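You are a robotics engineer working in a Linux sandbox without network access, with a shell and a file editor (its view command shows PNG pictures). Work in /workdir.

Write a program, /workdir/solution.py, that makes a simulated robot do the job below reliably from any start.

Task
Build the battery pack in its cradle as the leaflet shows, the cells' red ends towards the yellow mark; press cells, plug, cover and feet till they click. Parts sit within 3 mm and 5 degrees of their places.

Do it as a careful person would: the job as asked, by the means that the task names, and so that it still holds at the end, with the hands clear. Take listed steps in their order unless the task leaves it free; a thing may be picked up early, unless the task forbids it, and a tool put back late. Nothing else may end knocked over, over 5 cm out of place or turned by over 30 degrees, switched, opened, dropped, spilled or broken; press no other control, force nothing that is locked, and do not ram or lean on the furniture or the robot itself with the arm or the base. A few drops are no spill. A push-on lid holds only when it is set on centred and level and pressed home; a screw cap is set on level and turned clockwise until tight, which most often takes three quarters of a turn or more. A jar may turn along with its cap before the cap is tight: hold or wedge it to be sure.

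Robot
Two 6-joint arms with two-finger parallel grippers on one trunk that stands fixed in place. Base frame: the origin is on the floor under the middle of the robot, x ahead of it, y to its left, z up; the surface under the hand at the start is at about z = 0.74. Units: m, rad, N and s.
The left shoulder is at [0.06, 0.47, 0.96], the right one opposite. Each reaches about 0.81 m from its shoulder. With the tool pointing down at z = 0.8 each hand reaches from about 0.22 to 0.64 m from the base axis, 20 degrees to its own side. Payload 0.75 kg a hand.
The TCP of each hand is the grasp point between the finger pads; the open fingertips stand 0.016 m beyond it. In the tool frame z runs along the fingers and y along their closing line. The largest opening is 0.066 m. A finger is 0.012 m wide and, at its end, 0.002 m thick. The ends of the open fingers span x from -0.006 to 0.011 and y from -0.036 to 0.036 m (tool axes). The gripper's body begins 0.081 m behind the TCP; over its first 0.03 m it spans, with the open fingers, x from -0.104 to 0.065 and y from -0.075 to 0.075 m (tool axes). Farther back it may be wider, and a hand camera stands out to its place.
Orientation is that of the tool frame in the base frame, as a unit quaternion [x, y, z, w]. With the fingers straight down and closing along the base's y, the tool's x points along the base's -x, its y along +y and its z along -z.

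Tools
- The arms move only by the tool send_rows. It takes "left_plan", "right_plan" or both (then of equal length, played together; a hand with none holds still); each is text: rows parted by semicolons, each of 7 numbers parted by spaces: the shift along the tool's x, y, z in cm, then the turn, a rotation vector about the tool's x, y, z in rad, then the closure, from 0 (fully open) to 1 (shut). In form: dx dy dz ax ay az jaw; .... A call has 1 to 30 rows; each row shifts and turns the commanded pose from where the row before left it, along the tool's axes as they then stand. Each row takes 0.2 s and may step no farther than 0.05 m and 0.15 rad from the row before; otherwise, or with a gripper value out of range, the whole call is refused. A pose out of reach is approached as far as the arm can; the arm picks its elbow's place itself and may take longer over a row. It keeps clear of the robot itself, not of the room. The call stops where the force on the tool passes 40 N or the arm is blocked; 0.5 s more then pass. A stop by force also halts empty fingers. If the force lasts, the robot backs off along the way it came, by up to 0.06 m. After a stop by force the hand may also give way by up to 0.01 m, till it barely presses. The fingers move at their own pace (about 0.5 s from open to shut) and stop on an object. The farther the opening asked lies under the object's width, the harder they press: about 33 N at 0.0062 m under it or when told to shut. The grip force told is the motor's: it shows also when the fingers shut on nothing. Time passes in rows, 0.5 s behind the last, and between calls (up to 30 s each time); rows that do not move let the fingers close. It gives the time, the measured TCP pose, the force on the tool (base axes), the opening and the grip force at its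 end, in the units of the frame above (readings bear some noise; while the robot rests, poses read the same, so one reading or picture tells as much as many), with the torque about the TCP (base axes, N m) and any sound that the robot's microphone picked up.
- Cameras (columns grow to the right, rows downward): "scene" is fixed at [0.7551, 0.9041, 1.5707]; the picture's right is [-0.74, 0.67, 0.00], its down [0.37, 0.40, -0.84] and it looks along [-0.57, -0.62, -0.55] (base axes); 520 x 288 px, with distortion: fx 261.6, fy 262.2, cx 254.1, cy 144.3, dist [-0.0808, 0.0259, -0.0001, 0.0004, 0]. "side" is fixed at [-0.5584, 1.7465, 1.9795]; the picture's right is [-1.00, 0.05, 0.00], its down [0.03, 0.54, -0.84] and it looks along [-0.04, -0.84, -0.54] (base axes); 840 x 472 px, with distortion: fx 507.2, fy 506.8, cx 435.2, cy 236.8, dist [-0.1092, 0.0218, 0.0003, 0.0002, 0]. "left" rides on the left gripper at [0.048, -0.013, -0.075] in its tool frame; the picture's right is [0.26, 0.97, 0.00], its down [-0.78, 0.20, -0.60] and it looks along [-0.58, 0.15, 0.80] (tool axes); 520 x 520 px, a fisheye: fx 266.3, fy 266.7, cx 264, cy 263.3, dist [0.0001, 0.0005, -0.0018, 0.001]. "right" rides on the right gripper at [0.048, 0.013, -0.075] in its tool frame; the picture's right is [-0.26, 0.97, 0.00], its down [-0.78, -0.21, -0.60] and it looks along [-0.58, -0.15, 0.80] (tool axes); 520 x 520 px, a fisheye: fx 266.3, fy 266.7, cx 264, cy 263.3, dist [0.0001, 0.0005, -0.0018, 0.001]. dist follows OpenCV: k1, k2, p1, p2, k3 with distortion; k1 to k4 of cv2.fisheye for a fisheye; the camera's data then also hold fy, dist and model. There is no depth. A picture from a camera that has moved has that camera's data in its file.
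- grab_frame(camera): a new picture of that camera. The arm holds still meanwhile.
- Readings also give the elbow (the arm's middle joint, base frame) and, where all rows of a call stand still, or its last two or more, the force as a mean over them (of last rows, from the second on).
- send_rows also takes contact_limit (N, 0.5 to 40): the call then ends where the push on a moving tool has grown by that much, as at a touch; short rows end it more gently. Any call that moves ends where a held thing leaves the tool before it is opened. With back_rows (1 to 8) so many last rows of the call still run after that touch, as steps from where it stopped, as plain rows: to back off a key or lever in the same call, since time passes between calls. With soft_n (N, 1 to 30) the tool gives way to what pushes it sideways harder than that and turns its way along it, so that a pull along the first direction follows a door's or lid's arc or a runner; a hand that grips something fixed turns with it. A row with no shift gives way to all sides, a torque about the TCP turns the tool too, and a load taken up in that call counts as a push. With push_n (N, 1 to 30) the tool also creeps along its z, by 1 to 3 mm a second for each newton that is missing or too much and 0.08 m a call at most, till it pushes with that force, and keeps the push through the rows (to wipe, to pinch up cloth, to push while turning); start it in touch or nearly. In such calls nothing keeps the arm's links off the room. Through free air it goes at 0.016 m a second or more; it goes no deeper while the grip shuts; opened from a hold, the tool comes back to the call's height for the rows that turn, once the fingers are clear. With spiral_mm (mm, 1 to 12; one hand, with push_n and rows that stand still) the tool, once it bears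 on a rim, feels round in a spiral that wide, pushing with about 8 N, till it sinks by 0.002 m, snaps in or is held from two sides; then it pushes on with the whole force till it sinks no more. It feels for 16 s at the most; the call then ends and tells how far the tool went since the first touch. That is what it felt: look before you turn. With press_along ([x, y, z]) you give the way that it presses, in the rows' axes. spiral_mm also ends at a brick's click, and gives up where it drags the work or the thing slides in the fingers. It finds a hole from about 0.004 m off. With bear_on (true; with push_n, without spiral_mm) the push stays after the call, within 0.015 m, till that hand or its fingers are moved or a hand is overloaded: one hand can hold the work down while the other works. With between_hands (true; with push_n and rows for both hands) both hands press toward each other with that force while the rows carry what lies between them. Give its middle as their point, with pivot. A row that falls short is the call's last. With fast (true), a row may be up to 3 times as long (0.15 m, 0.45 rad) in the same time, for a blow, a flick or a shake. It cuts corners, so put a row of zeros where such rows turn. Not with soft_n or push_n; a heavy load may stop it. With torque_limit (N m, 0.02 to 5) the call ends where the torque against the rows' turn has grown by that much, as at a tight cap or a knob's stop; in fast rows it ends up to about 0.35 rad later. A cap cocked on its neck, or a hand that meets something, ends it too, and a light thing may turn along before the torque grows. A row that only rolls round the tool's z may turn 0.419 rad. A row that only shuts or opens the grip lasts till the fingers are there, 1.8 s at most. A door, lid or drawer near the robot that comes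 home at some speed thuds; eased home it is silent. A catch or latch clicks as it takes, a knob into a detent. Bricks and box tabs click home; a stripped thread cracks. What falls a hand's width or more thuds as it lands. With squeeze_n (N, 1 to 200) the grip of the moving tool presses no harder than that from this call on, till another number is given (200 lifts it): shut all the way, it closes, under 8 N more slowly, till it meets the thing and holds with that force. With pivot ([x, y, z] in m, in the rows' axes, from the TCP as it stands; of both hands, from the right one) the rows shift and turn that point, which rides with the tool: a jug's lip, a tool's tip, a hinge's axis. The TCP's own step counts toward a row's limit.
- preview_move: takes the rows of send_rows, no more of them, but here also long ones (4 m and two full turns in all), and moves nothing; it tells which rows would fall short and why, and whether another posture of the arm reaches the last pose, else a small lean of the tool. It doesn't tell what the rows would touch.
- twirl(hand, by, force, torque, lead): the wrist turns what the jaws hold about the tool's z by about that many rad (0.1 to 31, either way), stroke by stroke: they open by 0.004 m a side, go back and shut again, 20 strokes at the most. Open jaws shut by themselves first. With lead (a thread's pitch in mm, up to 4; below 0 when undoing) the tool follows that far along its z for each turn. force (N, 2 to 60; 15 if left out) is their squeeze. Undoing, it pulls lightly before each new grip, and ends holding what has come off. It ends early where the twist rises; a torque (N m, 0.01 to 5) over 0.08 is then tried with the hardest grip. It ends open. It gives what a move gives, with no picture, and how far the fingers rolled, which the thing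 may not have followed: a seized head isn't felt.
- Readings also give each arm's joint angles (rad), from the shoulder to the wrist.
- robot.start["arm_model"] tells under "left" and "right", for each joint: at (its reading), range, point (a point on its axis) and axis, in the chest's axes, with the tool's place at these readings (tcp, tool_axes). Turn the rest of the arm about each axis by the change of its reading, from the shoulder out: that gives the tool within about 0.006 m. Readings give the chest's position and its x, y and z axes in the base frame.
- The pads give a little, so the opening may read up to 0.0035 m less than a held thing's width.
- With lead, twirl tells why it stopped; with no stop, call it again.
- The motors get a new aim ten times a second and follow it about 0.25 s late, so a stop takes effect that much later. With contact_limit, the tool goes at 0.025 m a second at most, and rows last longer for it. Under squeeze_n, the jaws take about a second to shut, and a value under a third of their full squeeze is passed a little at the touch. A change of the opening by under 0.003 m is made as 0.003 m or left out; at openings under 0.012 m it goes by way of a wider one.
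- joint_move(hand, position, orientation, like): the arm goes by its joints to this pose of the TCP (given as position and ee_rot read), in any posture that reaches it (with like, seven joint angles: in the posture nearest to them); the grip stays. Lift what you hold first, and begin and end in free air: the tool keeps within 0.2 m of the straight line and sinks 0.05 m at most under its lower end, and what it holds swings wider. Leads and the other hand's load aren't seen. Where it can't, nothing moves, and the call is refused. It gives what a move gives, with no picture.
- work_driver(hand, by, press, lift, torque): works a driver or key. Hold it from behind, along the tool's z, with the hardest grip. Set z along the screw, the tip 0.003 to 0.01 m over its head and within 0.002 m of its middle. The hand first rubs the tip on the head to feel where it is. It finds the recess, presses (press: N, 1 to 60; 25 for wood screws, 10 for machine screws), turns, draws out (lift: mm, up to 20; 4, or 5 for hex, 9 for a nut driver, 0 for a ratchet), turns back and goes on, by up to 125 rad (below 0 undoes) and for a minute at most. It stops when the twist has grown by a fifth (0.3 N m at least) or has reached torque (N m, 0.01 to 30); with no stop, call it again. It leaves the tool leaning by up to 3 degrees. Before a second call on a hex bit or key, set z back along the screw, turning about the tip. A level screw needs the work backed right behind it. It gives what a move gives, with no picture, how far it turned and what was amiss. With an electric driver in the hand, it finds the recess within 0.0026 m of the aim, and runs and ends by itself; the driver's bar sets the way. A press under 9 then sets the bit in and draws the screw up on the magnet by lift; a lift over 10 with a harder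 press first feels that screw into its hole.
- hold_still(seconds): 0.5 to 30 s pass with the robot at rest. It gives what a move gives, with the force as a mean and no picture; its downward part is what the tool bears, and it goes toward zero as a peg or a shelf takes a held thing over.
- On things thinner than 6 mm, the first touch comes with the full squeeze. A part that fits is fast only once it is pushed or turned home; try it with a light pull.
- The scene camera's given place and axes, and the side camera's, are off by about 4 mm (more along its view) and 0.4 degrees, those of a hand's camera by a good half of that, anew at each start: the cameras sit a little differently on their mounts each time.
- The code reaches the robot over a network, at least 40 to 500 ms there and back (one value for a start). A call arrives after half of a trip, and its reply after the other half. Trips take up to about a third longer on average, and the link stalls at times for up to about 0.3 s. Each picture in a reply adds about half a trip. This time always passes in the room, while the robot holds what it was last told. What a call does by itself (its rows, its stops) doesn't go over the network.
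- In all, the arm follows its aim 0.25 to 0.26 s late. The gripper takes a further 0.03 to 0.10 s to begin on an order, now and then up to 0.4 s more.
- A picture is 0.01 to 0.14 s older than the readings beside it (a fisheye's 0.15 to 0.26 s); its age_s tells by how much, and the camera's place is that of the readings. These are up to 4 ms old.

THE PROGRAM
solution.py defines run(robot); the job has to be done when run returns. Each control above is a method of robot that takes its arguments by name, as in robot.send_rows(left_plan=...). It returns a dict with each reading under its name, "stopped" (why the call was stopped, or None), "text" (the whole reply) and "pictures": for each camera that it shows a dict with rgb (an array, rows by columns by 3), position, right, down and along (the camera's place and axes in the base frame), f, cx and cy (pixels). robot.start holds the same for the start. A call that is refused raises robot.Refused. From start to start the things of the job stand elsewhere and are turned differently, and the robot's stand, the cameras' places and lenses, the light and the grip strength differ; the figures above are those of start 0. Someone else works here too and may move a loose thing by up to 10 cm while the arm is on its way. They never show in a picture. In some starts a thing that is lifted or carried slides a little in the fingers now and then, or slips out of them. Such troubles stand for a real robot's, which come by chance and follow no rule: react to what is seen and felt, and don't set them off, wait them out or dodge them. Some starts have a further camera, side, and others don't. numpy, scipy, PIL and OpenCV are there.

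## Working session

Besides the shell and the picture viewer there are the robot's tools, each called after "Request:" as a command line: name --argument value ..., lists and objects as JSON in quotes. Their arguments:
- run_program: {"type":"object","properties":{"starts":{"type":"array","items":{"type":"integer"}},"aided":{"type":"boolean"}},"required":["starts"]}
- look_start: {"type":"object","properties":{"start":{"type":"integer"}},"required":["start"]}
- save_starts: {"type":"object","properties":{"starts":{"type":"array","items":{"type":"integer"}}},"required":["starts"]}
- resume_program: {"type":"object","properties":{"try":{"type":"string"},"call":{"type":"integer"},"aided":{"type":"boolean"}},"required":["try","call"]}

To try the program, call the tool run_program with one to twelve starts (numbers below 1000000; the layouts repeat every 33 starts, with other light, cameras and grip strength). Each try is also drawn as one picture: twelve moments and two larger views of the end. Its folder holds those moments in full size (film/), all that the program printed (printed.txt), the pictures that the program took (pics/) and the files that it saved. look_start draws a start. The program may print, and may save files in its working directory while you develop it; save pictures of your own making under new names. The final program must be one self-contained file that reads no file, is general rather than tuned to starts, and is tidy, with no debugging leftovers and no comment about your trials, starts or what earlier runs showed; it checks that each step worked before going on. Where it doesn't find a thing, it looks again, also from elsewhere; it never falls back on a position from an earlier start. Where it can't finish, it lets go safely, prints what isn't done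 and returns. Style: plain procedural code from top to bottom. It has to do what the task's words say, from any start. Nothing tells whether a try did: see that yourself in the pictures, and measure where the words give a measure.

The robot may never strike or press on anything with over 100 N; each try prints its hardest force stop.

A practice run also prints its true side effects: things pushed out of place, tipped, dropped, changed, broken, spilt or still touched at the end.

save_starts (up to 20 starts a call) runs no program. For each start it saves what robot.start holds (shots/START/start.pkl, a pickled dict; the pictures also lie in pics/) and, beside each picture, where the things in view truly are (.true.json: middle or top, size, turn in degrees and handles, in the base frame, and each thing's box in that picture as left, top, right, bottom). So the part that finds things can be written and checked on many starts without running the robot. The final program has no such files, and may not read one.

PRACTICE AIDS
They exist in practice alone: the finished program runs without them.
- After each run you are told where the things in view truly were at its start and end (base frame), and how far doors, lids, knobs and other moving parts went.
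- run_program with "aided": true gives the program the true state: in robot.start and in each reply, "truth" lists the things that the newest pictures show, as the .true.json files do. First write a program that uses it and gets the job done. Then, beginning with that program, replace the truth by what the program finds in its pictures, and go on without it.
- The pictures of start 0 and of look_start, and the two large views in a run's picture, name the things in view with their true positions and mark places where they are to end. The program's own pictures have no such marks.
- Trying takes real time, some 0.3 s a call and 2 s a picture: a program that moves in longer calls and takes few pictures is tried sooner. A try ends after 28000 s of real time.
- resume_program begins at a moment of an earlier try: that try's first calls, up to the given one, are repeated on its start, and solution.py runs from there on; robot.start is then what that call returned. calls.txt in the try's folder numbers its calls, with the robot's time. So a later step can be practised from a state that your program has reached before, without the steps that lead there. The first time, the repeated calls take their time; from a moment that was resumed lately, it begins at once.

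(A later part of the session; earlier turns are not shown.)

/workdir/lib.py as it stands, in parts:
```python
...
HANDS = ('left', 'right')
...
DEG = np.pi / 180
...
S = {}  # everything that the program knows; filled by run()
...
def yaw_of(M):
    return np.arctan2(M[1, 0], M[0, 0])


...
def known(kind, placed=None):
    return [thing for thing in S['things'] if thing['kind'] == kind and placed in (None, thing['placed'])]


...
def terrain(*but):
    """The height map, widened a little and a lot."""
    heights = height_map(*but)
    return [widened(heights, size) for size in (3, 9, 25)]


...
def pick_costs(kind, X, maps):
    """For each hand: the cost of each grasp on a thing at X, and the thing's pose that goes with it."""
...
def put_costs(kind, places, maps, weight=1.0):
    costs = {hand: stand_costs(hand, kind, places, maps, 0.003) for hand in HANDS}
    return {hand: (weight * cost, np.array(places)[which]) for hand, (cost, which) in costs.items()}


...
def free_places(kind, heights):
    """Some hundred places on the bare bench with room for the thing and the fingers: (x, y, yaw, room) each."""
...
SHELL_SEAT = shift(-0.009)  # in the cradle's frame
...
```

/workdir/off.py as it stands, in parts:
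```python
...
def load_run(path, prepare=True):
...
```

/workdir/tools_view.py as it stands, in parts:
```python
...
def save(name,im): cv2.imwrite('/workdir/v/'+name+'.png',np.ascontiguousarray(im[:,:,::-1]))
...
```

```bash
cd /workdir && n=$(grep -n "PUT cover" runs/041_start181/notes.txt | cut -d: -f1); tail -n +$((n-3)) runs/041_start181/notes.txt | cut -c1-140 | head -75; cat src/e_find.py
```

```text
[686|112] LOWER True clicks 1
[690|112]  jaw 80.0 66.0
[692|113]  station [ 1.3 -0.2  0.6  0.  -0.1 -0.3] play [ 0.9 -0.3 -0.3] [(130, 0.94), (224, 0.98)]
[692|113] PUT cover True
[692|113] PLAN foot right seat1 cost 0.1 lean 5 6 from [ 560.1 -140.5  738.7] to [495.6 -68.9 769.4]
[695|114]  track True [-0.7 -0.2  1.4  0.  -0.   0.3] 54 0.90
[697|114]  settle [0.4 0.2 2.6] [-0.  -0.2 -0.3]
[697|115]  track True [-0.2 -0.  -0.   0.1  0.   0.2] 52 0.87
[698|115]  settle [ 0.  -0.  -0.2] [-0.1 -0.1 -0.2]
[703|115]  settle [ 0.5  0.6 -0.1] [ 0.2 -0.1 -0.1]
[706|116]  grip True [ 0.   2.4  0.  -0.   0.  -0.1] [(0, 0.0), (0, 0.0), (25, 0.78), (3, 0.08)] w 21.9
[706|116] TAKE True [ 0.  -7.5  7.4 -0.   1.3  7.9]
[716|117]  grip True [-0.   4.1 -0.   0.1  0.  -0. ] [(11, 0.29), (20, 0.61), (33, 1.0), (20, 0.61)] w 21.9
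[716|117]  station [-0.4 -1.   0.4 -0.  -0.  -0.1] play [-0.8 -0.6 -0.1] [(98, 1.0), (161, 0.81)]
[719|117]  settle [0.2 1.  2.8] [ 0.2 -0.2 -0.2]
[719|118]  grip True [-0.   0.1  0.  -0.  -0.   0.1] [(16, 0.47), (0, 0.0), (16, 0.47), (20, 0.62)] w 22.8
[719|118]  station [ 0.2 -1.1  0.6 -0.   0.   0. ] play [-0.1 -0.8 -0. ] [(94, 0.99), (144, 0.74)]
[721|118]  settle [ 0.1 -0.   0.5] [ 0.2 -0.2  0.2]
[724|118]   push 3 [-0.  -0.4  2.1] 8.3
[725|118]   push 8 [-0.   0.   1.8] 14.3
[726|118]   push 14 [-0.1 -0.2  1.1] 22.0
[728|118]   push 20 [ 0.3 -0.6  0.4] 25.2
[728|118] LOWER True clicks 0
[729|118]   push 1.0 [ 0.3 -1.   0.6] 7.1
[730|118]  jaw 46.0 45.9
[733|119]  station [ 0.1  0.8  0.4 -0.   0.   0.1] play [-0.1  1.   0. ] [(95, 0.97), (191, 0.81)]
[733|119]  offset None 11 0.18
[733|119] HOME False False
[753|127] SURVEY 1116111
[760|127] PUT foot False
[802|133] CLOSELY foot 1
[802|133] PLAN foot right seat1 cost 0.1 lean 5 6 from [ 428.  -304.2  738.8] to [495.8 -67.9 769.4]
[816|134]  track True [-1.5  0.5  1.2  0.   0.1  0.3] 58 0.97
[817|134]  settle [-1.3  0.2  0. ] [-0.   0.2  0.1]
[817|135]  track True [-0.3  0.3  0.   0.1 -0.  -0.2] 56 0.93
[820|135]  settle [-0.4  0.6 -0. ] [-0.1  0.1  0.1]
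[822|135]  settle [ 1.6 -0.2  0.2] [ 0.1 -0.1  0.1]
[825|136]  grip True [-0.  -0.2  0.  -0.  -0.   0. ] [(33, 0.85), (0, 0.0), (33, 0.85), (12, 0.34)] w 12.3
[825|136] TAKE True [-3.5  0.2  6.7  5.3  0.2  7.2]
[830|137]  grip True [ 0.1 -0.1  0.  -0.  -0.  -0.1] [(9, 0.23), (28, 0.72), (20, 0.59), (28, 0.72)] w 12.3
[830|137]  station [ 1.  -0.1  0.4 -0.  -0.1 -0.2] play [ 0.5  0.1 -0.1] [(65, 0.9), (111, 1.0)]
[836|137]  settle [2.3 1.2 3.2] [ 0.6 -0.4 -0.1]
[836|138]  grip True [ 0.1 -0.1 -0.  -0.1  0.  -0. ] [(2, 0.05), (24, 0.62), (11, 0.32), (25, 0.64)] w 12.3
[836|138]  station [ 0.7  0.   0.6 -0.  -0.1  0. ] play [0.  0.1 0. ] [(56, 0.92), (107, 1.0)]
[841|138]  settle [0.9 1.7 5.8] [ 0.1 -0.4 -0.1]
[844|138]   push 3 [-1.8  1.  12.1] 24.9
[846|138]   push 8 [-1.6  0.5 11.3] 28.3
[851|138]   FELT stopped in row 2 (right hand): it sank and bears again, or is held from two sides; the commanded pose is now the measured o
[851|138]   SAID the right tool went since the first touch: [0.0024, 0.0018, 0.0019]
[851|138]   SAID heard: snap
[851|138] ANCHOR right [498.3 -72.2 805.4]
[852|138]   push spiral [-0.6 -0.1 10.1] 0
[852|138] LOWER True clicks 1
[853|138]   push 1.0 [ 0.1 -0.3  9. ] 16.2
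[854|138]  jaw 36.0 36.0
[857|139]  station [ 0.6 -0.5  0.7 -0.  -0.1 -0.1] play [ 0.7 -0.3 -0.1] [(76, 0.97), (107, 0.88)]
[857|139] PUT foot True
[898|145] CLOSELY foot 1
[918|153] SURVEY 1116111
[964|159] CLOSELY foot 1
[984|167] SURVEY 1116111
[1030|173] CLOSELY foot 1
[1051|181] SURVEY 1116111
[1096|187] CLOSELY foot 1
[1118|195] SURVEY 1116111
[1164|201] CLOSELY foot 1
[1184|209] SURVEY 1116111
[1230|215] CLOSELY foot 1
[1250|223] SURVEY 1116111
[1296|229] CLOSELY foot 1
[1317|237] SURVEY 1116111
[1364|243] CLOSELY foot 1
[1384|251] SURVEY 1116111
[1429|257] CLOSELY foot 1
[1450|265] SURVEY 1116111


# ---------------------------------------------------------------- finding things

# How each kind looks from above: the height of that view, then weighted patches (mm) of the colour layers.
PATTERNS = {
    'cradle': (6, [*((name, 1, (-135, 135, -38, 38)) for name in ('cream', 'green', 'red', 'yellow')),
                   ('cream', -0.3, (-135, 135, 46, 54)), ('cream', -0.3, (-135, 135, -54, -46)),
                   ('cream', -0.15, (143, 151, -38, 38)), ('cream', -0.15, (-151, -143, -38, 38))]),
    'holder': (4, [('blue', 1, (-120, 120, -44, 44))]),
    'shell': (5, [*((name, 0.7, (-108, 106, -27, 27)) for name in ('dark', 'green', 'red')),
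                  ('yellow', 0.3, (112, 126, -25, 25)),
                  ('dark', -0.15, (-110, 110, 34, 42)), ('dark', -0.15, (-110, 110, -42, -34))]),
    'cover': (10, [('dark', 1, (-108, 108, -27, 27)),
                   ('dark', -0.2, (-110, 110, 38, 46)), ('dark', -0.2, (-110, 110, -46, -38)),
                   *((name, weight, (x, x + 12, -27, 27))
                     for name, weight in (('dark', -0.15), ('yellow', -0.5)) for x in (114, -126))]),
    'cell': (10, [('green', 0.55, (-30, 19, -6, 6)), ('red', 0.45, (23, 31, -6, 6))]),
    'plug': (15, [('cream', 0.8, (-8, 8, -18, 18)), ('gold', 0.5, (-8, 8, -18, 18)),
                  ('cream', -0.25, (-26, -18, -20, 20)), ('cream', -0.25, (18, 26, -20, 20)),
                  ('cream', -0.25, (-10, 10, 28, 36)), ('cream', -0.25, (-10, 10, -36, -28))]),
    'foot': (12, [('level', 4, (-10, 10, -5, 5)),
                  ('level', -1.2, (-12, 12, 8, 11)), ('level', -1.2, (-12, 12, -11, -8)),
                  ('level', -0.8, (13, 16, -7, 7)), ('level', -0.8, (-16, -13, -7, 7)),
                  ('plain', 1, (-10, 10, -5, 5)), ('strange', -4, (-35, 35, -30, 30))]),
}
GRID = 2 * MM
BENCH_MIDDLE, BENCH_HALF = (0.5, -0.1), (0.32, 0.6)


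def paint(image, places, points, value):
    """Fills the hull of the points in an image that lies on the grid of places."""
    step = places[0, 1, 0] - places[0, 0, 0]
    hull = cv2.convexHull(np.int32(np.round((points[:, :2] - places[0, 0, :2]) / step * 16)))
    cv2.fillConvexPoly(image, hull, value, cv2.LINE_8, 4)


def candidates(pictures, kind, middle, half, taken, count, level=TABLE):
    """The best places for a thing of that kind, apart from the things taken: (score, pose) each."""
    height, patches = PATTERNS[kind]
    places = plane(middle, half, level + height * MM, GRID)
    names = sorted({name for name, _, _ in patches})
    maps, seen = evidence(pictures, places, names, taken)
    stack = np.dstack([maps[name] for name in names])
    size = int(max(np.hypot(max(np.abs(box[:2])), max(np.abs(box[2:]))) for _, _, box in patches) * MM / GRID) + 1
    stack = cv2.copyMakeBorder(stack, size, size, size, size, cv2.BORDER_CONSTANT)
    u, v = np.meshgrid(*[np.arange(-size, size + 1) * GRID / MM] * 2)
    best, angles = np.full(seen.shape, -9.0), np.zeros(seen.shape)
    for angle in np.arange(0, 360 if kind in ('shell', 'cell') else 180, 4 if size > 25 else 7.5) * DEG:
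        x, y = u * np.cos(angle) + v * np.sin(angle), v * np.cos(angle) - u * np.sin(angle)
        kernel = np.zeros(u.shape + (len(names),), np.float32)
        for name, weight, (x0, x1, y0, y1) in patches:
            inside = np.clip(np.minimum.reduce([x - x0, x1 - x, y - y0, y1 - y]) * MM / GRID + 0.5, 0, 1)
            kernel[..., names.index(name)] += weight * inside / inside.sum()
        score = cv2.matchTemplate(stack, kernel, cv2.TM_CCORR)
        angles[score > best] = angle
        best = np.maximum(best, score)
    found = []
    for _ in range(count):
        at = np.unravel_index(best.argmax(), best.shape)
        X = lying(*places[at][:2], level, angles[at])
        found.append((best[at], X))
        paint(best, places, apply(X, corners(np.add(SOLIDS[kind][0], [-5, 5] * 3))), -9)
    return found


def best_views(pictures, points, count):
    """The pictures that show the point, or all the points, from nearest."""
    points = np.atleast_2d(points)
    views = [picture for picture in pictures
             if sample(picture['free'], pixels(picture, apply(inv(eye(picture)), points))).min() > 0.99]
    return sorted(views, key=lambda picture: np.linalg.norm(eye(picture)[:3, 3] - points.mean(0)))[:count]


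def upright(X):
    """A cell's pose, rolled so that its y is level."""
    y = unit(np.cross([0, 0, 1], X[:3, 0]))
    return pose(np.stack([X[:3, 0], y, np.cross(X[:3, 0], y)], 1), X[:3, 3])


def refit(pictures, kind, start, across, height, lean, boxes, radii=(7, 5, 3, 2, 2)):
    """Fits a thing that rests near start; the numbers are how far off that may be."""
    up = np.abs(start[2, :3]) > 0.7
    spread = np.r_[np.where(up, height, across), np.where(up, 12 * across, lean)]
    if kind == 'cell':
        spread[3] = 1e-5
    result = fit(pictures, SHAPES[kind], start, spread, boxes, radii, 1.2 if kind == 'foot' else 3.0)
    if kind == 'cell':
        result['pose'] = upright(result['pose'])
    return result


def refit_askew(pictures, kind, start, boxes):
    """Fits a thing that may lie higher than start, and lean either way along its length."""
    lean = 0.25 if kind == 'cell' else 0.07
    starts = [shift(z=height) @ start @ pose(ry(turn))
              for height, turn in ((0, 0), (0.006, 0), (0.003, lean), (0.003, -lean))]
    results = [refit(pictures, kind, X, 0.004, 0.005, 0.2, boxes, (9, 7, 5, 3, 2, 2)) for X in starts]
    return max(results, key=lambda result: result['count'])


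def clearly_better(usual, other):
    return other if other['count'] > 1.15 * usual['count'] + 3 else usual


def comb_score(picture, X):
    """How well the stripes that the picture shows lie where a plug at X has its comb."""
    score = 0.0
    y = np.linspace(-18.8, 18.8, 48, endpoint=False)
    lines = ([(8 * s, z, s, 0) for s in (1, -1) for z in (-7, -5, 0, 3, 6)]
             + [(x, 10 * s, 0, s) for s in (1, -1) for x in (-6, -3, 4, 6)])
    viewer = apply(inv(X), eye(picture)[:3, 3])
    for x, z, *normal in lines:
        at = pixels(picture, apply(inv(eye(picture)) @ X, np.c_[0 * y + x, y, 0 * y + z] * MM))
        if unit(viewer - [x * MM, 0, z * MM])[::2] @ normal > 0.3 and sample(picture['free'], at).min() > 0.99:
            blue = sample(picture['smooth'], at)[:, 2]
            stripes = abs(np.mean((blue - blue.mean()) * np.exp(2j * np.pi * y / 4.7))) / (blue.mean() + 10)
            score += (stripes - 0.008) * (1 if x > 3 and z > -2 else -1)
    return score


def plug_pose(pictures, X, boxes):
    """Fits the plug, whose length lies along X's y, and tells from its comb which side is up."""
    options = []
    for turn, height in ((0, 10), (-90, 8)):
        start = lying(*X[:2, 3], X[2, 3] + height * MM, yaw_of(X)) @ pose(ry(turn * DEG))
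        results = [refit([picture], 'plug', start, 0.004, 0.0012, 0.03, boxes) for picture in pictures]
        best = max(results, key=lambda result: result['count'])
        for flip in (np.eye(3), rx(np.pi), ry(np.pi), rz(np.pi)):
            score = sum(comb_score(picture, result['pose'] @ pose(flip)) + 0.25 * result['share']
                        for picture, result in zip(pictures, results))
            options.append(dict(best, pose=best['pose'] @ pose(flip), score=score))
    return max(options, key=lambda option: option['score'])


def find_board(pictures):
    """Finds the board in the clips along either edge of the holder, or else in the shell, once it has been there."""
    starts = [holder['pose'] @ shift(0, 0.039 * side, 0.004) for holder in known('holder') for side in (1, -1)]
    results = [refit(best_views(pictures, X[:3, 3], 3), 'board', X, 0.003, 0.001, 0.02, others()) for X in starts]
    add_things('board', [(result['share'], result['pose']) for result in results if result['share'] > 0.4])
    for shell in known('shell') if missing('board') and any(map(in_the_way, lost('board'))) else ():
        X = shell['pose'] @ BOARD_SEAT
        result = refit_askew(best_views(pictures, X[:3, 3], 4), 'board', X, others())
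        add_things('board', [(1, result['pose'])] if result['share'] > 0.55 else [])


def foot_score(pictures, X):
    """Near 1 if X has an even top of about the bench's grey, a little pinker, and dark sides."""
    features = []
    for picture in best_views(pictures, apply(X, corners((-9, 9, -4.5, 4.5, 12, 12))), 4):
        at = lambda points: pixels(picture, apply(inv(eye(picture)) @ X, points))
        colour = lambda points: np.log(sample(picture['smooth'], at(points)) + 4).reshape(-1, 3)
        top = colour(plane((0, 0), (0.009, 0.0045), 0.012, 1.5 * MM))
        ring = np.array([[0.028 * np.cos(a), 0.025 * np.sin(a), 0] for a in np.linspace(0, 2 * np.pi, 40)])
        bare = sample(layers(picture)['plain'] * picture['free'], at(ring)) > 0.5
        r, g, b = top.mean(0) - np.median(colour(ring)[bare] if bare.sum() > 3 else top, 0)
        viewer = apply(inv(X), eye(picture)[:3, 3])
        sides = [colour(np.array([side])).mean() - top.mean()
                 for side in MM * np.array([(12, 0, 6), (-12, 0, 6), (0, 7, 6), (0, -7, 6)])
                 if (viewer - side)[:2] @ unit(side[:2]) > 0.25 * viewer[2]]
        features.append([((r + b) / 2 - g - 0.011) / 0.01, (r - b - 0.006) / 0.022, (g + 0.05) / 0.09,
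                         max(top.mean(1).std() - 0.025, 0) / 0.015, max(max(sides, default=-0.45) + 0.45, 0) / 0.15])
    return 1 - np.square(np.median(features, 0)).sum() / 10 if features else 0


LEAST_SCORE = {'cradle': 0.45, 'holder': 0.6, 'shell': 0.75, 'cover': 0.7, 'cell': 0.62, 'plug': 0.6, 'foot': 1.0}
MAY_LIE_HIGH = ('shell', 'cover', 'cell')
COUNT = {'holder': 1, 'shell': 1, 'cover': 1, 'cell': 6, 'board': 1, 'plug': 1, 'foot': 2}


def known(kind, placed=None):
    return [thing for thing in S['things'] if thing['kind'] == kind and placed in (None, thing['placed'])]


def missing(kind):
    return COUNT[kind] - len(known(kind))


def lost(kind):
    """The things of that kind that are no longer seen where they were, the latest first."""
    return [thing for thing in S['former'][::-1] if thing['kind'] == kind
            and all(np.linalg.norm((thing['pose'] - one['pose'])[:3, 3]) > 0.02 for one in known(kind))]


def follow_shell():
    """Puts the things that sit in the shell where the shell is."""
    for shell in known('shell'):
        for thing in S['things']:
            if 'seat' in thing and thing is not shell:
                thing['pose'] = shell['pose'] @ thing['seat']


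def seat_frame(kind):
    """The frame in which the seats for that kind are given."""
    return known('cradle' if kind == 'shell' else 'shell')[0]['pose']


def mark_placed(thing, seat):
    thing.update(seat=seat, placed=True, pose=seat_frame(thing['kind']) @ seat)
    follow_shell()


def add_things(kind, results):
    """Takes the best of the fits, each a (score, pose), for the things that are missing."""
    for _, X in sorted(results, key=lambda result: -result[0]):
        if missing(kind) and all(np.linalg.norm((X - one['pose'])[:3, 3]) > 0.012 for one in known(kind)):
            S['things'].append({'kind': kind, 'pose': X, 'placed': False})


def find_on_bench(pictures, kind, middle, half):
    """Finds the things of that kind that lie on the bench, or not much higher."""
    flat = ('cradle', 'holder', 'shell', 'cover')
    taken = [thing for thing in S['things'] if thing['kind'] not in flat or kind in ('plug', 'foot') or
             kind != 'cell' and thing['kind'] in flat[2:]]
    taken = [thing for thing in taken if kind != 'shell' or 'seat' not in thing]
    results = []
    for score, X in candidates(pictures, kind, middle, half, taken, missing(kind) + 2 + 28 * (kind == 'foot')):
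        views = best_views(pictures, X[:3, 3], 3)
        if score < LEAST_SCORE[kind] or not views:
            continue
        if kind == 'plug':
            result = plug_pose(views, X, others())
        elif kind == 'cell':
            result = refit(views, kind, X @ shift(z=0.011), 0.004, 0.004, 0.12, others())
        else:
            radii = (9, 7, 5, 3, 2, 2) if kind in flat else (4, 3, 2, 2)
            result = refit(views, kind, X, 0.005, 0.0012, 0.01, others(), radii)
        if kind in MAY_LIE_HIGH and result['share'] < 0.75:
            result = clearly_better(result, refit_askew(views, kind, result['pose'], others()))
        if kind == 'foot':
            score = min(score - 1.7, 0) + foot_score(pictures, result['pose'])
        if result['share'] > (0.3 if kind == 'foot' else 0.4) and score > 0.5:
            results.append((score + 0.2 * result['share'], result['pose']))
    add_things(kind, results)


def find_on_top(pictures, kind, middle, half):
    """Finds the things of that kind that have come to lie on top of others."""
    red_ends = [dict(thing, kind='red end') for thing in known('cell')]
    taken = red_ends if kind == 'cell' else known('shell', False) + known('cover')
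    results = []
    for level in TABLE + np.arange(8, 33, 8) * MM:
        for score, X in candidates(pictures, kind, middle, half, taken, 4 if kind == 'cell' else 1, level):
            views = best_views(pictures, X[:3, 3], 4)
            if score > LEAST_SCORE[kind] and views:
                result = refit_askew(views, kind, X @ shift(z=0.009 * (kind == 'cell')), others())
                if result['share'] > 0.55 and result['count'] > 40:
                    results.append((result['count'] * result['share'], result['pose']))
    add_things(kind, results)


def find(pictures, kind, middle, half):
    """Adds to the known things those of that kind that are missing and show in this part of the bench."""
    if kind == 'board':
        find_board(pictures)
    elif missing(kind):
        find_on_bench(pictures, kind, middle, half)
    if missing(kind) and kind in MAY_LIE_HIGH:
        find_on_top(pictures, kind, middle, half)
    follow_shell()


# ---------------------------------------------------------------- the room on the bench

MAP = plane((0.55, -0.05), (0.4, 0.7), TABLE, MM)
COARSE = MAP[::10, ::10]
TRUNK = (0.18, 0.91)  # the robot's own trunk reaches to this x, up to this z


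def open_view(picture):
    """Mask of the pixels that show bench, floor or a known thing."""
    level = cv2.GaussianBlur(np.log(picture['smooth'].mean(2) + 4), (0, 0), 1.0)
    even = np.hypot(cv2.Sobel(level, -1, 1, 0), cv2.Sobel(level, -1, 0, 1)) < 0.11
    plain = np.uint8((layers(picture)['plain'] > 0.5) & even & (picture['free'] > 0))
    labels = cv2.connectedComponents(cv2.erode(plain, np.ones((3, 3), np.uint8)), connectivity=4)[1].astype(np.float32)
    middle = plane((0.42, -0.08), (0.14, 0.45), TABLE, 0.01)
    near = np.round(pixels(picture, apply(inv(eye(picture)), middle))).astype(int)
    near = labels[near[..., 1].clip(0, len(labels) - 1), near[..., 0].clip(0, labels.shape[1] - 1)]
    names, counts = np.unique(near[near > 0], return_counts=True)
    bench = cv2.dilate(np.uint8(np.isin(labels, names[counts > 8])), np.ones((7, 7), np.uint8))
    floor = cv2.morphologyEx(np.uint8(layers(picture)['floor'] > 0.3), cv2.MORPH_OPEN, np.ones((13, 13), np.uint8))
    mask = bench | floor | covered(picture, S['things'], 10)
    return cv2.morphologyEx(mask, cv2.MORPH_CLOSE, np.ones((5, 5), np.uint8)) * picture['free']


def map_strangers(pictures):
    """How high things that are not part of the job may stand, and where the bench is bare."""
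    levels = np.arange(0, 0.27, 0.015)
    points = COARSE[None] + (levels[:, None] * [0, 0, 1])[:, None, None]
    clear, seen = np.zeros(points.shape[:3], bool), np.zeros(COARSE.shape[:2], bool)
    for picture in pictures:
        at = pixels(picture, apply(inv(eye(picture)), points))
        clear |= sample(open_view(picture), at) > 0.5
        seen |= sample(picture['free'], at[0]) > 0.99
    heights = (np.cumprod(~clear, 0).sum(0) * 0.015 * seen * (COARSE[..., 0] > 0.27)).astype(np.float32)
    depth = cv2.distanceTransform(np.uint8((heights > 0) | ~seen & (COARSE[..., 0] > 0.42)), cv2.DIST_L2, 3) * 0.01
    wide = cv2.dilate(np.uint8(depth > 0.075), cv2.getStructuringElement(cv2.MORPH_ELLIPSE, (21, 21)))
    heights = np.minimum(heights, np.where(wide, 0.015 + 1.8 * depth, 0.135))  # wide things are leaning leaflets
    heights = cv2.dilate(heights, np.ones((3, 3), np.uint8))
    maps, shown = evidence(pictures, COARSE, ['plain'], S['things'])
    bare = seen & (heights == 0) & ((maps['plain'] > 0.5) | ~shown | clear[0] & (COARSE[..., 0] > 0.42))
    for key, image in (('strangers', heights), ('bare', bare)):
        S[key] = np.repeat(np.repeat(np.pad(image, 1, 'edge'), 10, 0), 10, 1)[15:, 15:][:MAP.shape[0], :MAP.shape[1]]


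# The shell in the cradle: flat, or with a side or an end up on the stops.
SHELL_TILTS = ([np.eye(4)] + [shift(0, -0.027 * s) @ pose(rx(6 * s * DEG)) @ shift(0, 0.029 * s) for s in (1, -1)]
               + [shift(-0.11 * e) @ pose(ry(-1.6 * e * DEG)) @ shift(0.11 * e) for e in (1, -1)])


def check_shell(pictures, shell):
    """Checks from several sides whether the shell lies flat in the cradle; if it is not there, it is forgotten."""
    mark_placed(shell, SHELL_SEAT)
    X, spread = shell['pose'], [0.002, 0.002, 0.002, 0.05, 0.015, 0.012]
    views, boxes = best_views(pictures, X[:3, 3], 5), others(*known('cradle'))
    results = [fit(views, shell_shape, X @ tilt, spread, boxes, (6, 4, 3, 2, 2)) for tilt in SHELL_TILTS]
    best = max(results, key=lambda result: result['count'])
    if best['share'] < 0.5:
        S['things'] = [thing for thing in S['things'] if thing is not shell]
    elif raised('shell', inv(X) @ best['pose']) > 0.004:
        shell.update(pose=best['pose'], placed=False, checked=True)
        follow_shell()


def survey(pictures):
    """Finds all loose things anew, the shell too if it has come out of the cradle."""
    loose = lambda thing: not thing['placed'] and 'seat' not in thing
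    S['former'] = [thing for thing in S['former'] if missing(thing['kind'])] + list(filter(loose, S['things']))
    S['things'], S['doubt'] = [thing for thing in S['things'] if not loose(thing)], False
    for shell in known('shell'):
        check_shell(pictures, shell)
    for kind in COUNT:
        find(pictures, kind, BENCH_MIDDLE, BENCH_HALF)
    map_strangers(pictures)


def height_map(*but):
    """How high everything stands over the bench, but for the things given and what they hold."""
    heights = np.where(MAP[..., 0] < TRUNK[0] - 0.012, np.float32(TRUNK[1] - TABLE - 0.015), S['strangers'])
    if any(one and one['kind'] == 'shell' for one in but):
        but += tuple(thing for thing in S['things'] if 'seat' in thing)
    boxes = [apply(thing['pose'], corners(box)) for thing in S['things'] if not any(thing is one for one in but)
             for box in SOLIDS[thing['kind']]]
    own = np.zeros_like(heights)
    for points in sorted(boxes, key=lambda points: points[:, 2].max()):
        paint(own, MAP, points, points[:, 2].max() - TABLE)
    return np.maximum(heights, own)
```

```bash
cd /workdir && ./py show.py runs/041_start173 34,35,36,37 0.9 2 && cp v/a.png v/b.png && ./py show.py runs/041_start181 116,117,118,119,120,137 0.8 3; cat show.py | head -30
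```

```text
"""./py show.py run idx[,idx..] [scale] [cols] : pictures with the fits drawn"""
from off import *
import sys
def pic_with_fits(d, i, scale=1.0, g=0.7, fits=True):
    p = d['pics'][i]
    im = cv2.resize(gam(p['rgb'], g), None, fx=scale, fy=scale, interpolation=cv2.INTER_CUBIC)
    for f in d['fits'] if fits else ():
        if f['pics'] == [i] and f.get('outline') is not None:
            X = f['pose']; cam = eye(p); o = f['outline'].astype(float)
            o = o[~hidden(apply(X, o[:, :3]), cam[:3, 3], f['boxes'])]
            if len(o) < 2: continue
            found, normal, st, free = find_edges(p, inv(cam) @ X, o, 2)
            miss = ((pixels(p, apply(inv(cam) @ X, o[:, :3])) - found) * normal).sum(1)
            im = overlay(p, X, o[free], scale, im=im, agree=((st > 3) & (abs(miss) < 1))[free])
    cv2.putText(im, str(i), (5, 20), 0, 0.7, (255, 255, 0), 2)
    return im
if __name__ == '__main__':
    d = load_run(sys.argv[1]); sc = float(sys.argv[3]) if len(sys.argv) > 3 else 1.0
    ims = [pic_with_fits(d, abs(int(i)), sc, fits=not i.startswith('-'))[:int(430 * sc)] for i in sys.argv[2].split(',')]
    save('a', grid(ims, int(sys.argv[4]) if len(sys.argv) > 4 else 3))
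```

View /workdir/v/b.png

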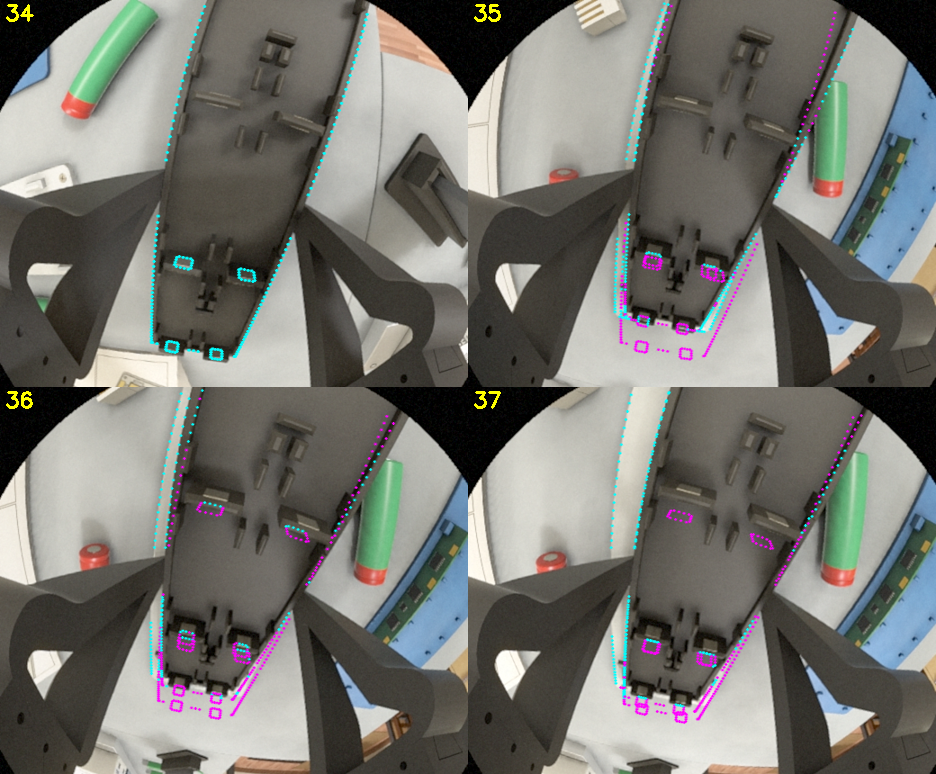

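View /workdir/v/a.png

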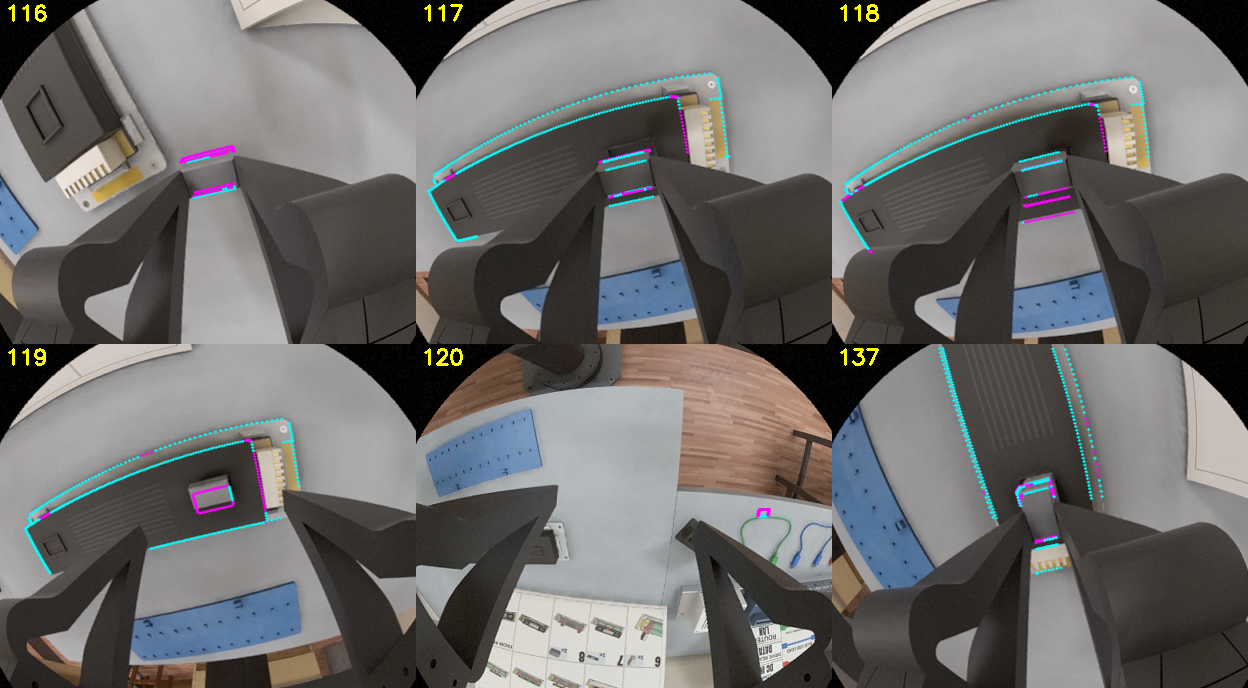

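```bash
cd /workdir && cat src/b_see.py | sed -n 1,140p; cat > t183.py <<'EOF'
from off import *
d = load_run('runs/041_start183', False)
for t in S['things']: print(t['kind'], t['pose'][:3, 3] * 1000, yaw_of(t['pose']) / DEG)
shell, = known('shell'); seat = S['cradle'] @ SHELL_SEAT
maps = terrain(shell); picks = pick_costs('shell', shell['pose'], maps); puts = put_costs('shell', [seat], maps, 2.5)
for h in HANDS: print(h, 'pick', np.isfinite(picks[h][0]).sum(), picks[h][0].min(), 'put', np.isfinite(puts[h][0]).sum(), puts[h][0].min(), (picks[h][0] + puts[h][0]).min())
F = free_places('shell', maps[0]); print(len(F), F[:40] * [1000, 1000, 1 / DEG, 1000])
im = np.dstack([np.uint8(np.clip(maps[0] * 4000, 0, 255)), np.uint8(S['bare']) * 120, np.uint8(maps[0] > 0) * 100])
save('a', np.ascontiguousarray(im[250:1200, :650].transpose(1, 0, 2)[::-1, ::-1]))
EOF
timeout 200 ./py t183.py; for s in 18 51 84 117 150; do grep -h "PLAN shell" runs/0[23]*_start$s/notes.txt | head -3; done
```

```text
# ---------------------------------------------------------------- pictures

MOUNT = {hand: pose(orthonormal([[0.2563 * s, -0.7757, -0.5766],
                                 [0.9666, 0.2057 * s, 0.1529 * s],
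                                 [0, -0.5966, 0.8026]]),
                    (0.0475, -0.0125 * s, -0.0746)) for hand, s in SIDE.items()}
# Corners of a hull around one open finger, in the tool frame (mm).
FINGER_HULL = MM * np.array([[9, 32.5, 16.8], [0, 32.2, 15.4], [-22, 35, -60], [-22, 38, -80], [12.5, 64, -22],
                             [13, 95, -42], [16, 95, -62], [18, 38, -80]])


def pixels(lens, points):
    """Fisheye projection of points in the camera frame."""
    r = np.hypot(points[..., 0], points[..., 1]) + 1e-12
    angle = np.arctan2(r, points[..., 2])
    k, t = lens['dist'], angle * angle
    scale = angle * (1 + t * (k[0] + t * (k[1] + t * (k[2] + t * k[3])))) / r
    return np.stack([lens['cx'] + lens['f'] * scale * points[..., 0],
                     lens['cy'] + lens['fy'] * scale * points[..., 1]], -1)


def sample(image, at):
    flat = at.reshape(-1, 2).astype(np.float32)
    count = len(flat)
    flat = np.vstack([flat, np.zeros((1024 - count % 1024, 2), np.float32)]).reshape(-1, 1024, 2)
    values = cv2.remap(image, flat, None, cv2.INTER_LINEAR)
    return values.reshape(flat.shape[0] * 1024, -1)[:count].reshape(at.shape[:-1] + image.shape[2:])


def mount(hand):
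    """The camera's pose in the tool frame."""
    return MOUNT[hand] @ twist(S['mount'][hand])


def eye(picture):
    """The camera's true pose when it took the picture."""
    return true_pose(picture['hand'], picture['tool']) @ mount(picture['hand'])


def free_view(picture):
    """Mask of the pixels that show neither the gripper nor the black rim."""
    height, width = picture['rgb'].shape[:2]
    v, u = np.mgrid[:height, :width]
    u, v = (u - picture['cx']) / picture['f'], (v - picture['cy']) / picture['fy']
    rays = np.dstack([u, v, np.hypot(u, v) / np.tan(np.hypot(u, v) + 1e-9)]) @ mount(picture['hand'])[:3, :3].T
    free = ((np.hypot(u, v) < 1.1) & (unit(rays)[..., 2] > 0.02)).astype(np.uint8)
    mix = np.linspace(0, 1, 12)[:, None, None, None]
    for side in (1, -1):
        hull = (FINGER_HULL - [0, (WIDEST - picture['opening']) / 2, 0]) * [1, side, 1]
        points = apply(inv(mount(picture['hand'])), (hull[:, None] * mix + hull[None] * (1 - mix)).reshape(-1, 3))
        flat = cv2.convexHull((points[:, :2] / np.maximum(points[:, 2:], 0.002)).astype(np.float32))[:, 0]
        rim = unit(np.c_[flat, np.ones(len(flat))])
        rim = (rim[:, None] * (1 - mix[:, 0, 0]) + np.roll(rim, -1, 0)[:, None] * mix[:, 0, 0]).reshape(-1, 3)
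        cv2.fillPoly(free, [np.int32(np.round(pixels(picture, rim)))], 0)
    return cv2.erode(free, np.ones((5, 5), np.uint8), borderValue=0).astype(np.float32)


def prepare(hand, raw, width):
    picture = {key: raw[key] for key in ('rgb', 'f', 'fy', 'cx', 'cy', 'dist')}
    camera = pose(orthonormal(np.stack([raw['right'], raw['down'], raw['along']], 1)), raw['position'])
    picture.update(hand=hand, tool=camera @ inv(MOUNT[hand]), opening=width)
    picture['smooth'] = cv2.GaussianBlur(raw['rgb'].astype(np.float32), (0, 0), 0.7)
    picture['free'] = free_view(picture)
    return picture


def look(hand):
    return prepare(hand, call(S['robot'].grab_frame, camera=hand)['pictures'][hand], opening(hand))


def bench_grey(picture):
    """The colour that the bare bench has, or would have, at each pixel."""
    camera = eye(picture)
    places = plane(np.clip(camera[:2, 3], (0.42, -0.45), (0.5, 0.15)), (0.2, 0.3), TABLE, 6 * MM)
    at = pixels(picture, apply(inv(camera), places.reshape(-1, 3)))
    at = at[sample(picture['free'], at) > 0.99]
    colour = np.log(sample(picture['smooth'], at) + 4)
    level = colour.mean(1)
    tint = colour - level[:, None]
    grey = (np.abs(tint).max(1) < 0.2) & (level > np.log(55))
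    if grey.sum() < 50:
        return np.full(3, 140.0)
    terms = lambda u, v: np.stack([1 + 0 * u, u, v, u * u, u * v, v * v], -1)
    A = terms(*(at / 260 - 1).T)
    field, own_tint = np.r_[np.percentile(level[grey], 40), np.zeros(5)], np.median(tint[grey], 0)
    for tolerance in (0.2, 0.15, 0.12, 0.1):
        bare = (np.abs(level - A @ field) < tolerance) & (np.abs(tint - own_tint).max(1) < tolerance / 3)
        if bare.sum() > 20:
            field = np.linalg.solve(A[bare].T @ A[bare] + np.diag([0, 3, 3, 8, 8, 8]), A[bare].T @ level[bare])
            own_tint = np.median(tint[bare], 0)
    v, u = np.mgrid[:picture['rgb'].shape[0], :picture['rgb'].shape[1]] / 260 - 1
    return np.exp((terms(u, v) @ field)[..., None] + own_tint)


def layers(picture):
    """For each colour that matters, how surely each pixel has it; level is the log of its brightness."""
    if 'layers' not in picture:
        r, g, b = np.moveaxis(np.log((picture['smooth'] + 4) / bench_grey(picture)), -1, 0).astype(np.float32)
        level = (r + g + b) / 3
        ramp = lambda value, low, high: np.clip((value - low) / (high - low), 0, 1)
        tint = np.maximum(np.abs(r - g), np.abs(b - g))
        picture['layers'] = {
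            'green': ramp(np.minimum(g - r, g - b + 0.1), 0.15, 0.35) * ramp(g, -1.5, -1.1),
            'red': ramp(r - g, 0.45, 0.7) * ramp(r, -1.0, -0.7),
            'yellow': ramp(g - b, 0.35, 0.55) * ramp(r - g, -0.08, 0) * ramp(r - g, 0.55, 0.4) * ramp(r, -0.6, -0.4),
            'blue': ramp(np.minimum(b - r, b - g + 0.2), 0.25, 0.45) * ramp(b, -0.9, -0.6),
            'dark': ramp(level, -0.55, -0.8) * ramp(tint, 0.45, 0.3),
            'cream': ramp(r, 0.06, 0.2) * ramp(r - g, 0.3, 0.2),
            'gold': ramp(g - b, 0.06, 0.25) * ramp(r, -0.25, 0) * ramp(r - g, 0.4, 0.3) * ramp(r - g, -0.08, -0.02),
            'plain': ramp(tint, 0.13, 0.08) * ramp(level, 0.2, 0.13) * ramp(level, -0.55, -0.4),
            'floor': ramp(r - b, 0.25, 0.4) * ramp(r - g, 0.12, 0.2) * ramp(r - g, 0.8, 0.65),
            'strange': np.maximum.reduce([ramp(tint, 0.12, 0.2), ramp(level, 0.18, 0.25), ramp(level, -0.9, -1.2)]),
            'level': np.clip(level, -0.5, 0.2)}
    return picture['layers']


def plane(middle, half, z, step):
    """A grid of points at height z, with columns along x."""
    x, y = np.meshgrid(*(np.arange(c - h, c + h + 1e-9, step) for c, h in zip(middle, half)))
    return np.dstack([x, y, z + 0 * x]).astype(np.float32)


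def evidence(pictures, places, names, taken=()):
    """The named layers at the places, the nearest views counting most, and where anything was seen.

    What the things taken cover in a picture is left out."""
    total, sums = 1e-9, dict.fromkeys(names, 0)
    for picture in pictures:
        points = apply(inv(eye(picture)), places)
        at = pixels(picture, points).astype(np.float32)
        free = cv2.remap(picture['free'] * ~covered(picture, taken), at, None, cv2.INTER_LINEAR) > 0.99
        weight = free / (10 * np.linalg.norm(points, axis=-1)) ** 6
        total = total + weight
        for name in names:
            sums[name] = sums[name] + weight * cv2.remap(layers(picture)[name], at, None, cv2.INTER_LINEAR)
    return {name: (value / total).astype(np.float32) for name, value in sums.items()}, total > 1e-6


cradle [542.89   5.85 745.28] -89.52001803275456
holder [403.91   4.45 740.16] 90.52374626568914
shell [517.28 240.82 738.33] 174.27121217131474
cover [ 503.39 -202.9   740.53] 0.5679187876813839
cell [569.8  188.03 747.75] 153.43427633241538
cell [343.37 -32.26 747.61] 91.91028603862068
cell [422.17 140.24 748.61] 1.7665860101227941
cell [ 617.93 -141.04  749.17] 52.34214391310163
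cell [ 646.58 -312.55  750.98] -81.74412322126724
cell [334.8  181.4  749.71] 60.01088127732234
board [442.51   5.04 746.61] 90.31864526496858
plug [ 456.33 -357.11  747.98] 17.06778538608494
foot [ 423.36 -148.02  738.75] 167.4721525483782
foot [ 546.94 -301.72  738.97] 153.22117555195464
left pick 114 2.905134592119387 put 43 0.6685940008498257 inf
right pick 0 inf put 20 1.1099595576923322 inf
190 [[ 375.   -330.    105.     14.59]
 [ 390.   -390.    270.     20.66]
 [ 360.   -600.    270.     13.98]
 [ 375.   -375.    105.     16.57]
 [ 375.   -435.     90.     34.99]
 [ 375.   -645.    270.     27.35]
 [ 390.   -405.    270.     20.74]
 [ 705.   -390.    180.     12.97]
 [ 690.   -390.    180.     12.07]
 [ 360.   -540.    270.     24.48]
 [ 375.   -375.    270.     21.63]
 [ 390.   -540.    270.     13.02]
 [ 375.   -495.    255.     16.57]
 [ 660.   -390.      0.     12.97]
 [ 375.   -615.     90.     27.35]
 [ 390.   -555.    270.     13.02]
 [ 375.   -525.    255.     16.57]
 [ 360.   -480.    270.     24.48]
 [ 705.   -390.     15.     13.28]
 [ 390.   -660.    270.     13.02]
 [ 390.   -375.     90.     15.41]
 [ 390.   -495.    255.     17.15]
 [ 375.   -435.    285.     15.08]
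 [ 360.   -645.    270.     13.98]
 [ 690.   -390.    195.     16.05]
 [ 360.   -375.    270.     24.48]
 [ 390.   -600.     90.     13.02]
 [ 375.   -465.     90.     27.35]
 [ 375.   -540.     75.     16.57]
 [ 375.   -585.    270.     27.35]
 [ 375.   -345.    285.     16.57]
 [ 390.   -435.     90.     20.66]
 [ 390.   -510.     75.     15.25]
 [ 375.   -540.    255.     16.57]
 [ 390.   -585.    270.     13.02]
 [ 375.   -525.    270.     27.35]
 [ 390.   -525.     90.     13.02]
 [ 390.   -525.    270.     13.02]
 [ 360.   -510.    270.     24.48]
 [ 375.   -465.     75.     16.57]]
[160|16] PLAN shell left spot cost 29.6 lean 5 6 from [518.3 237.5 737.7] to [510. 255. 740.]
[203|21] PLAN shell left seat0 cost 7.6 lean 12 11 from [512.4 255.8 738.7] to [542.7  11.5 745.6]grep: runs/0[23]*_start18/notes.txt: No such file or directory
grep: runs/0[23]*_start51/notes.txt: No such file or directory
grep: runs/0[23]*_start84/notes.txt: No such file or directory
```

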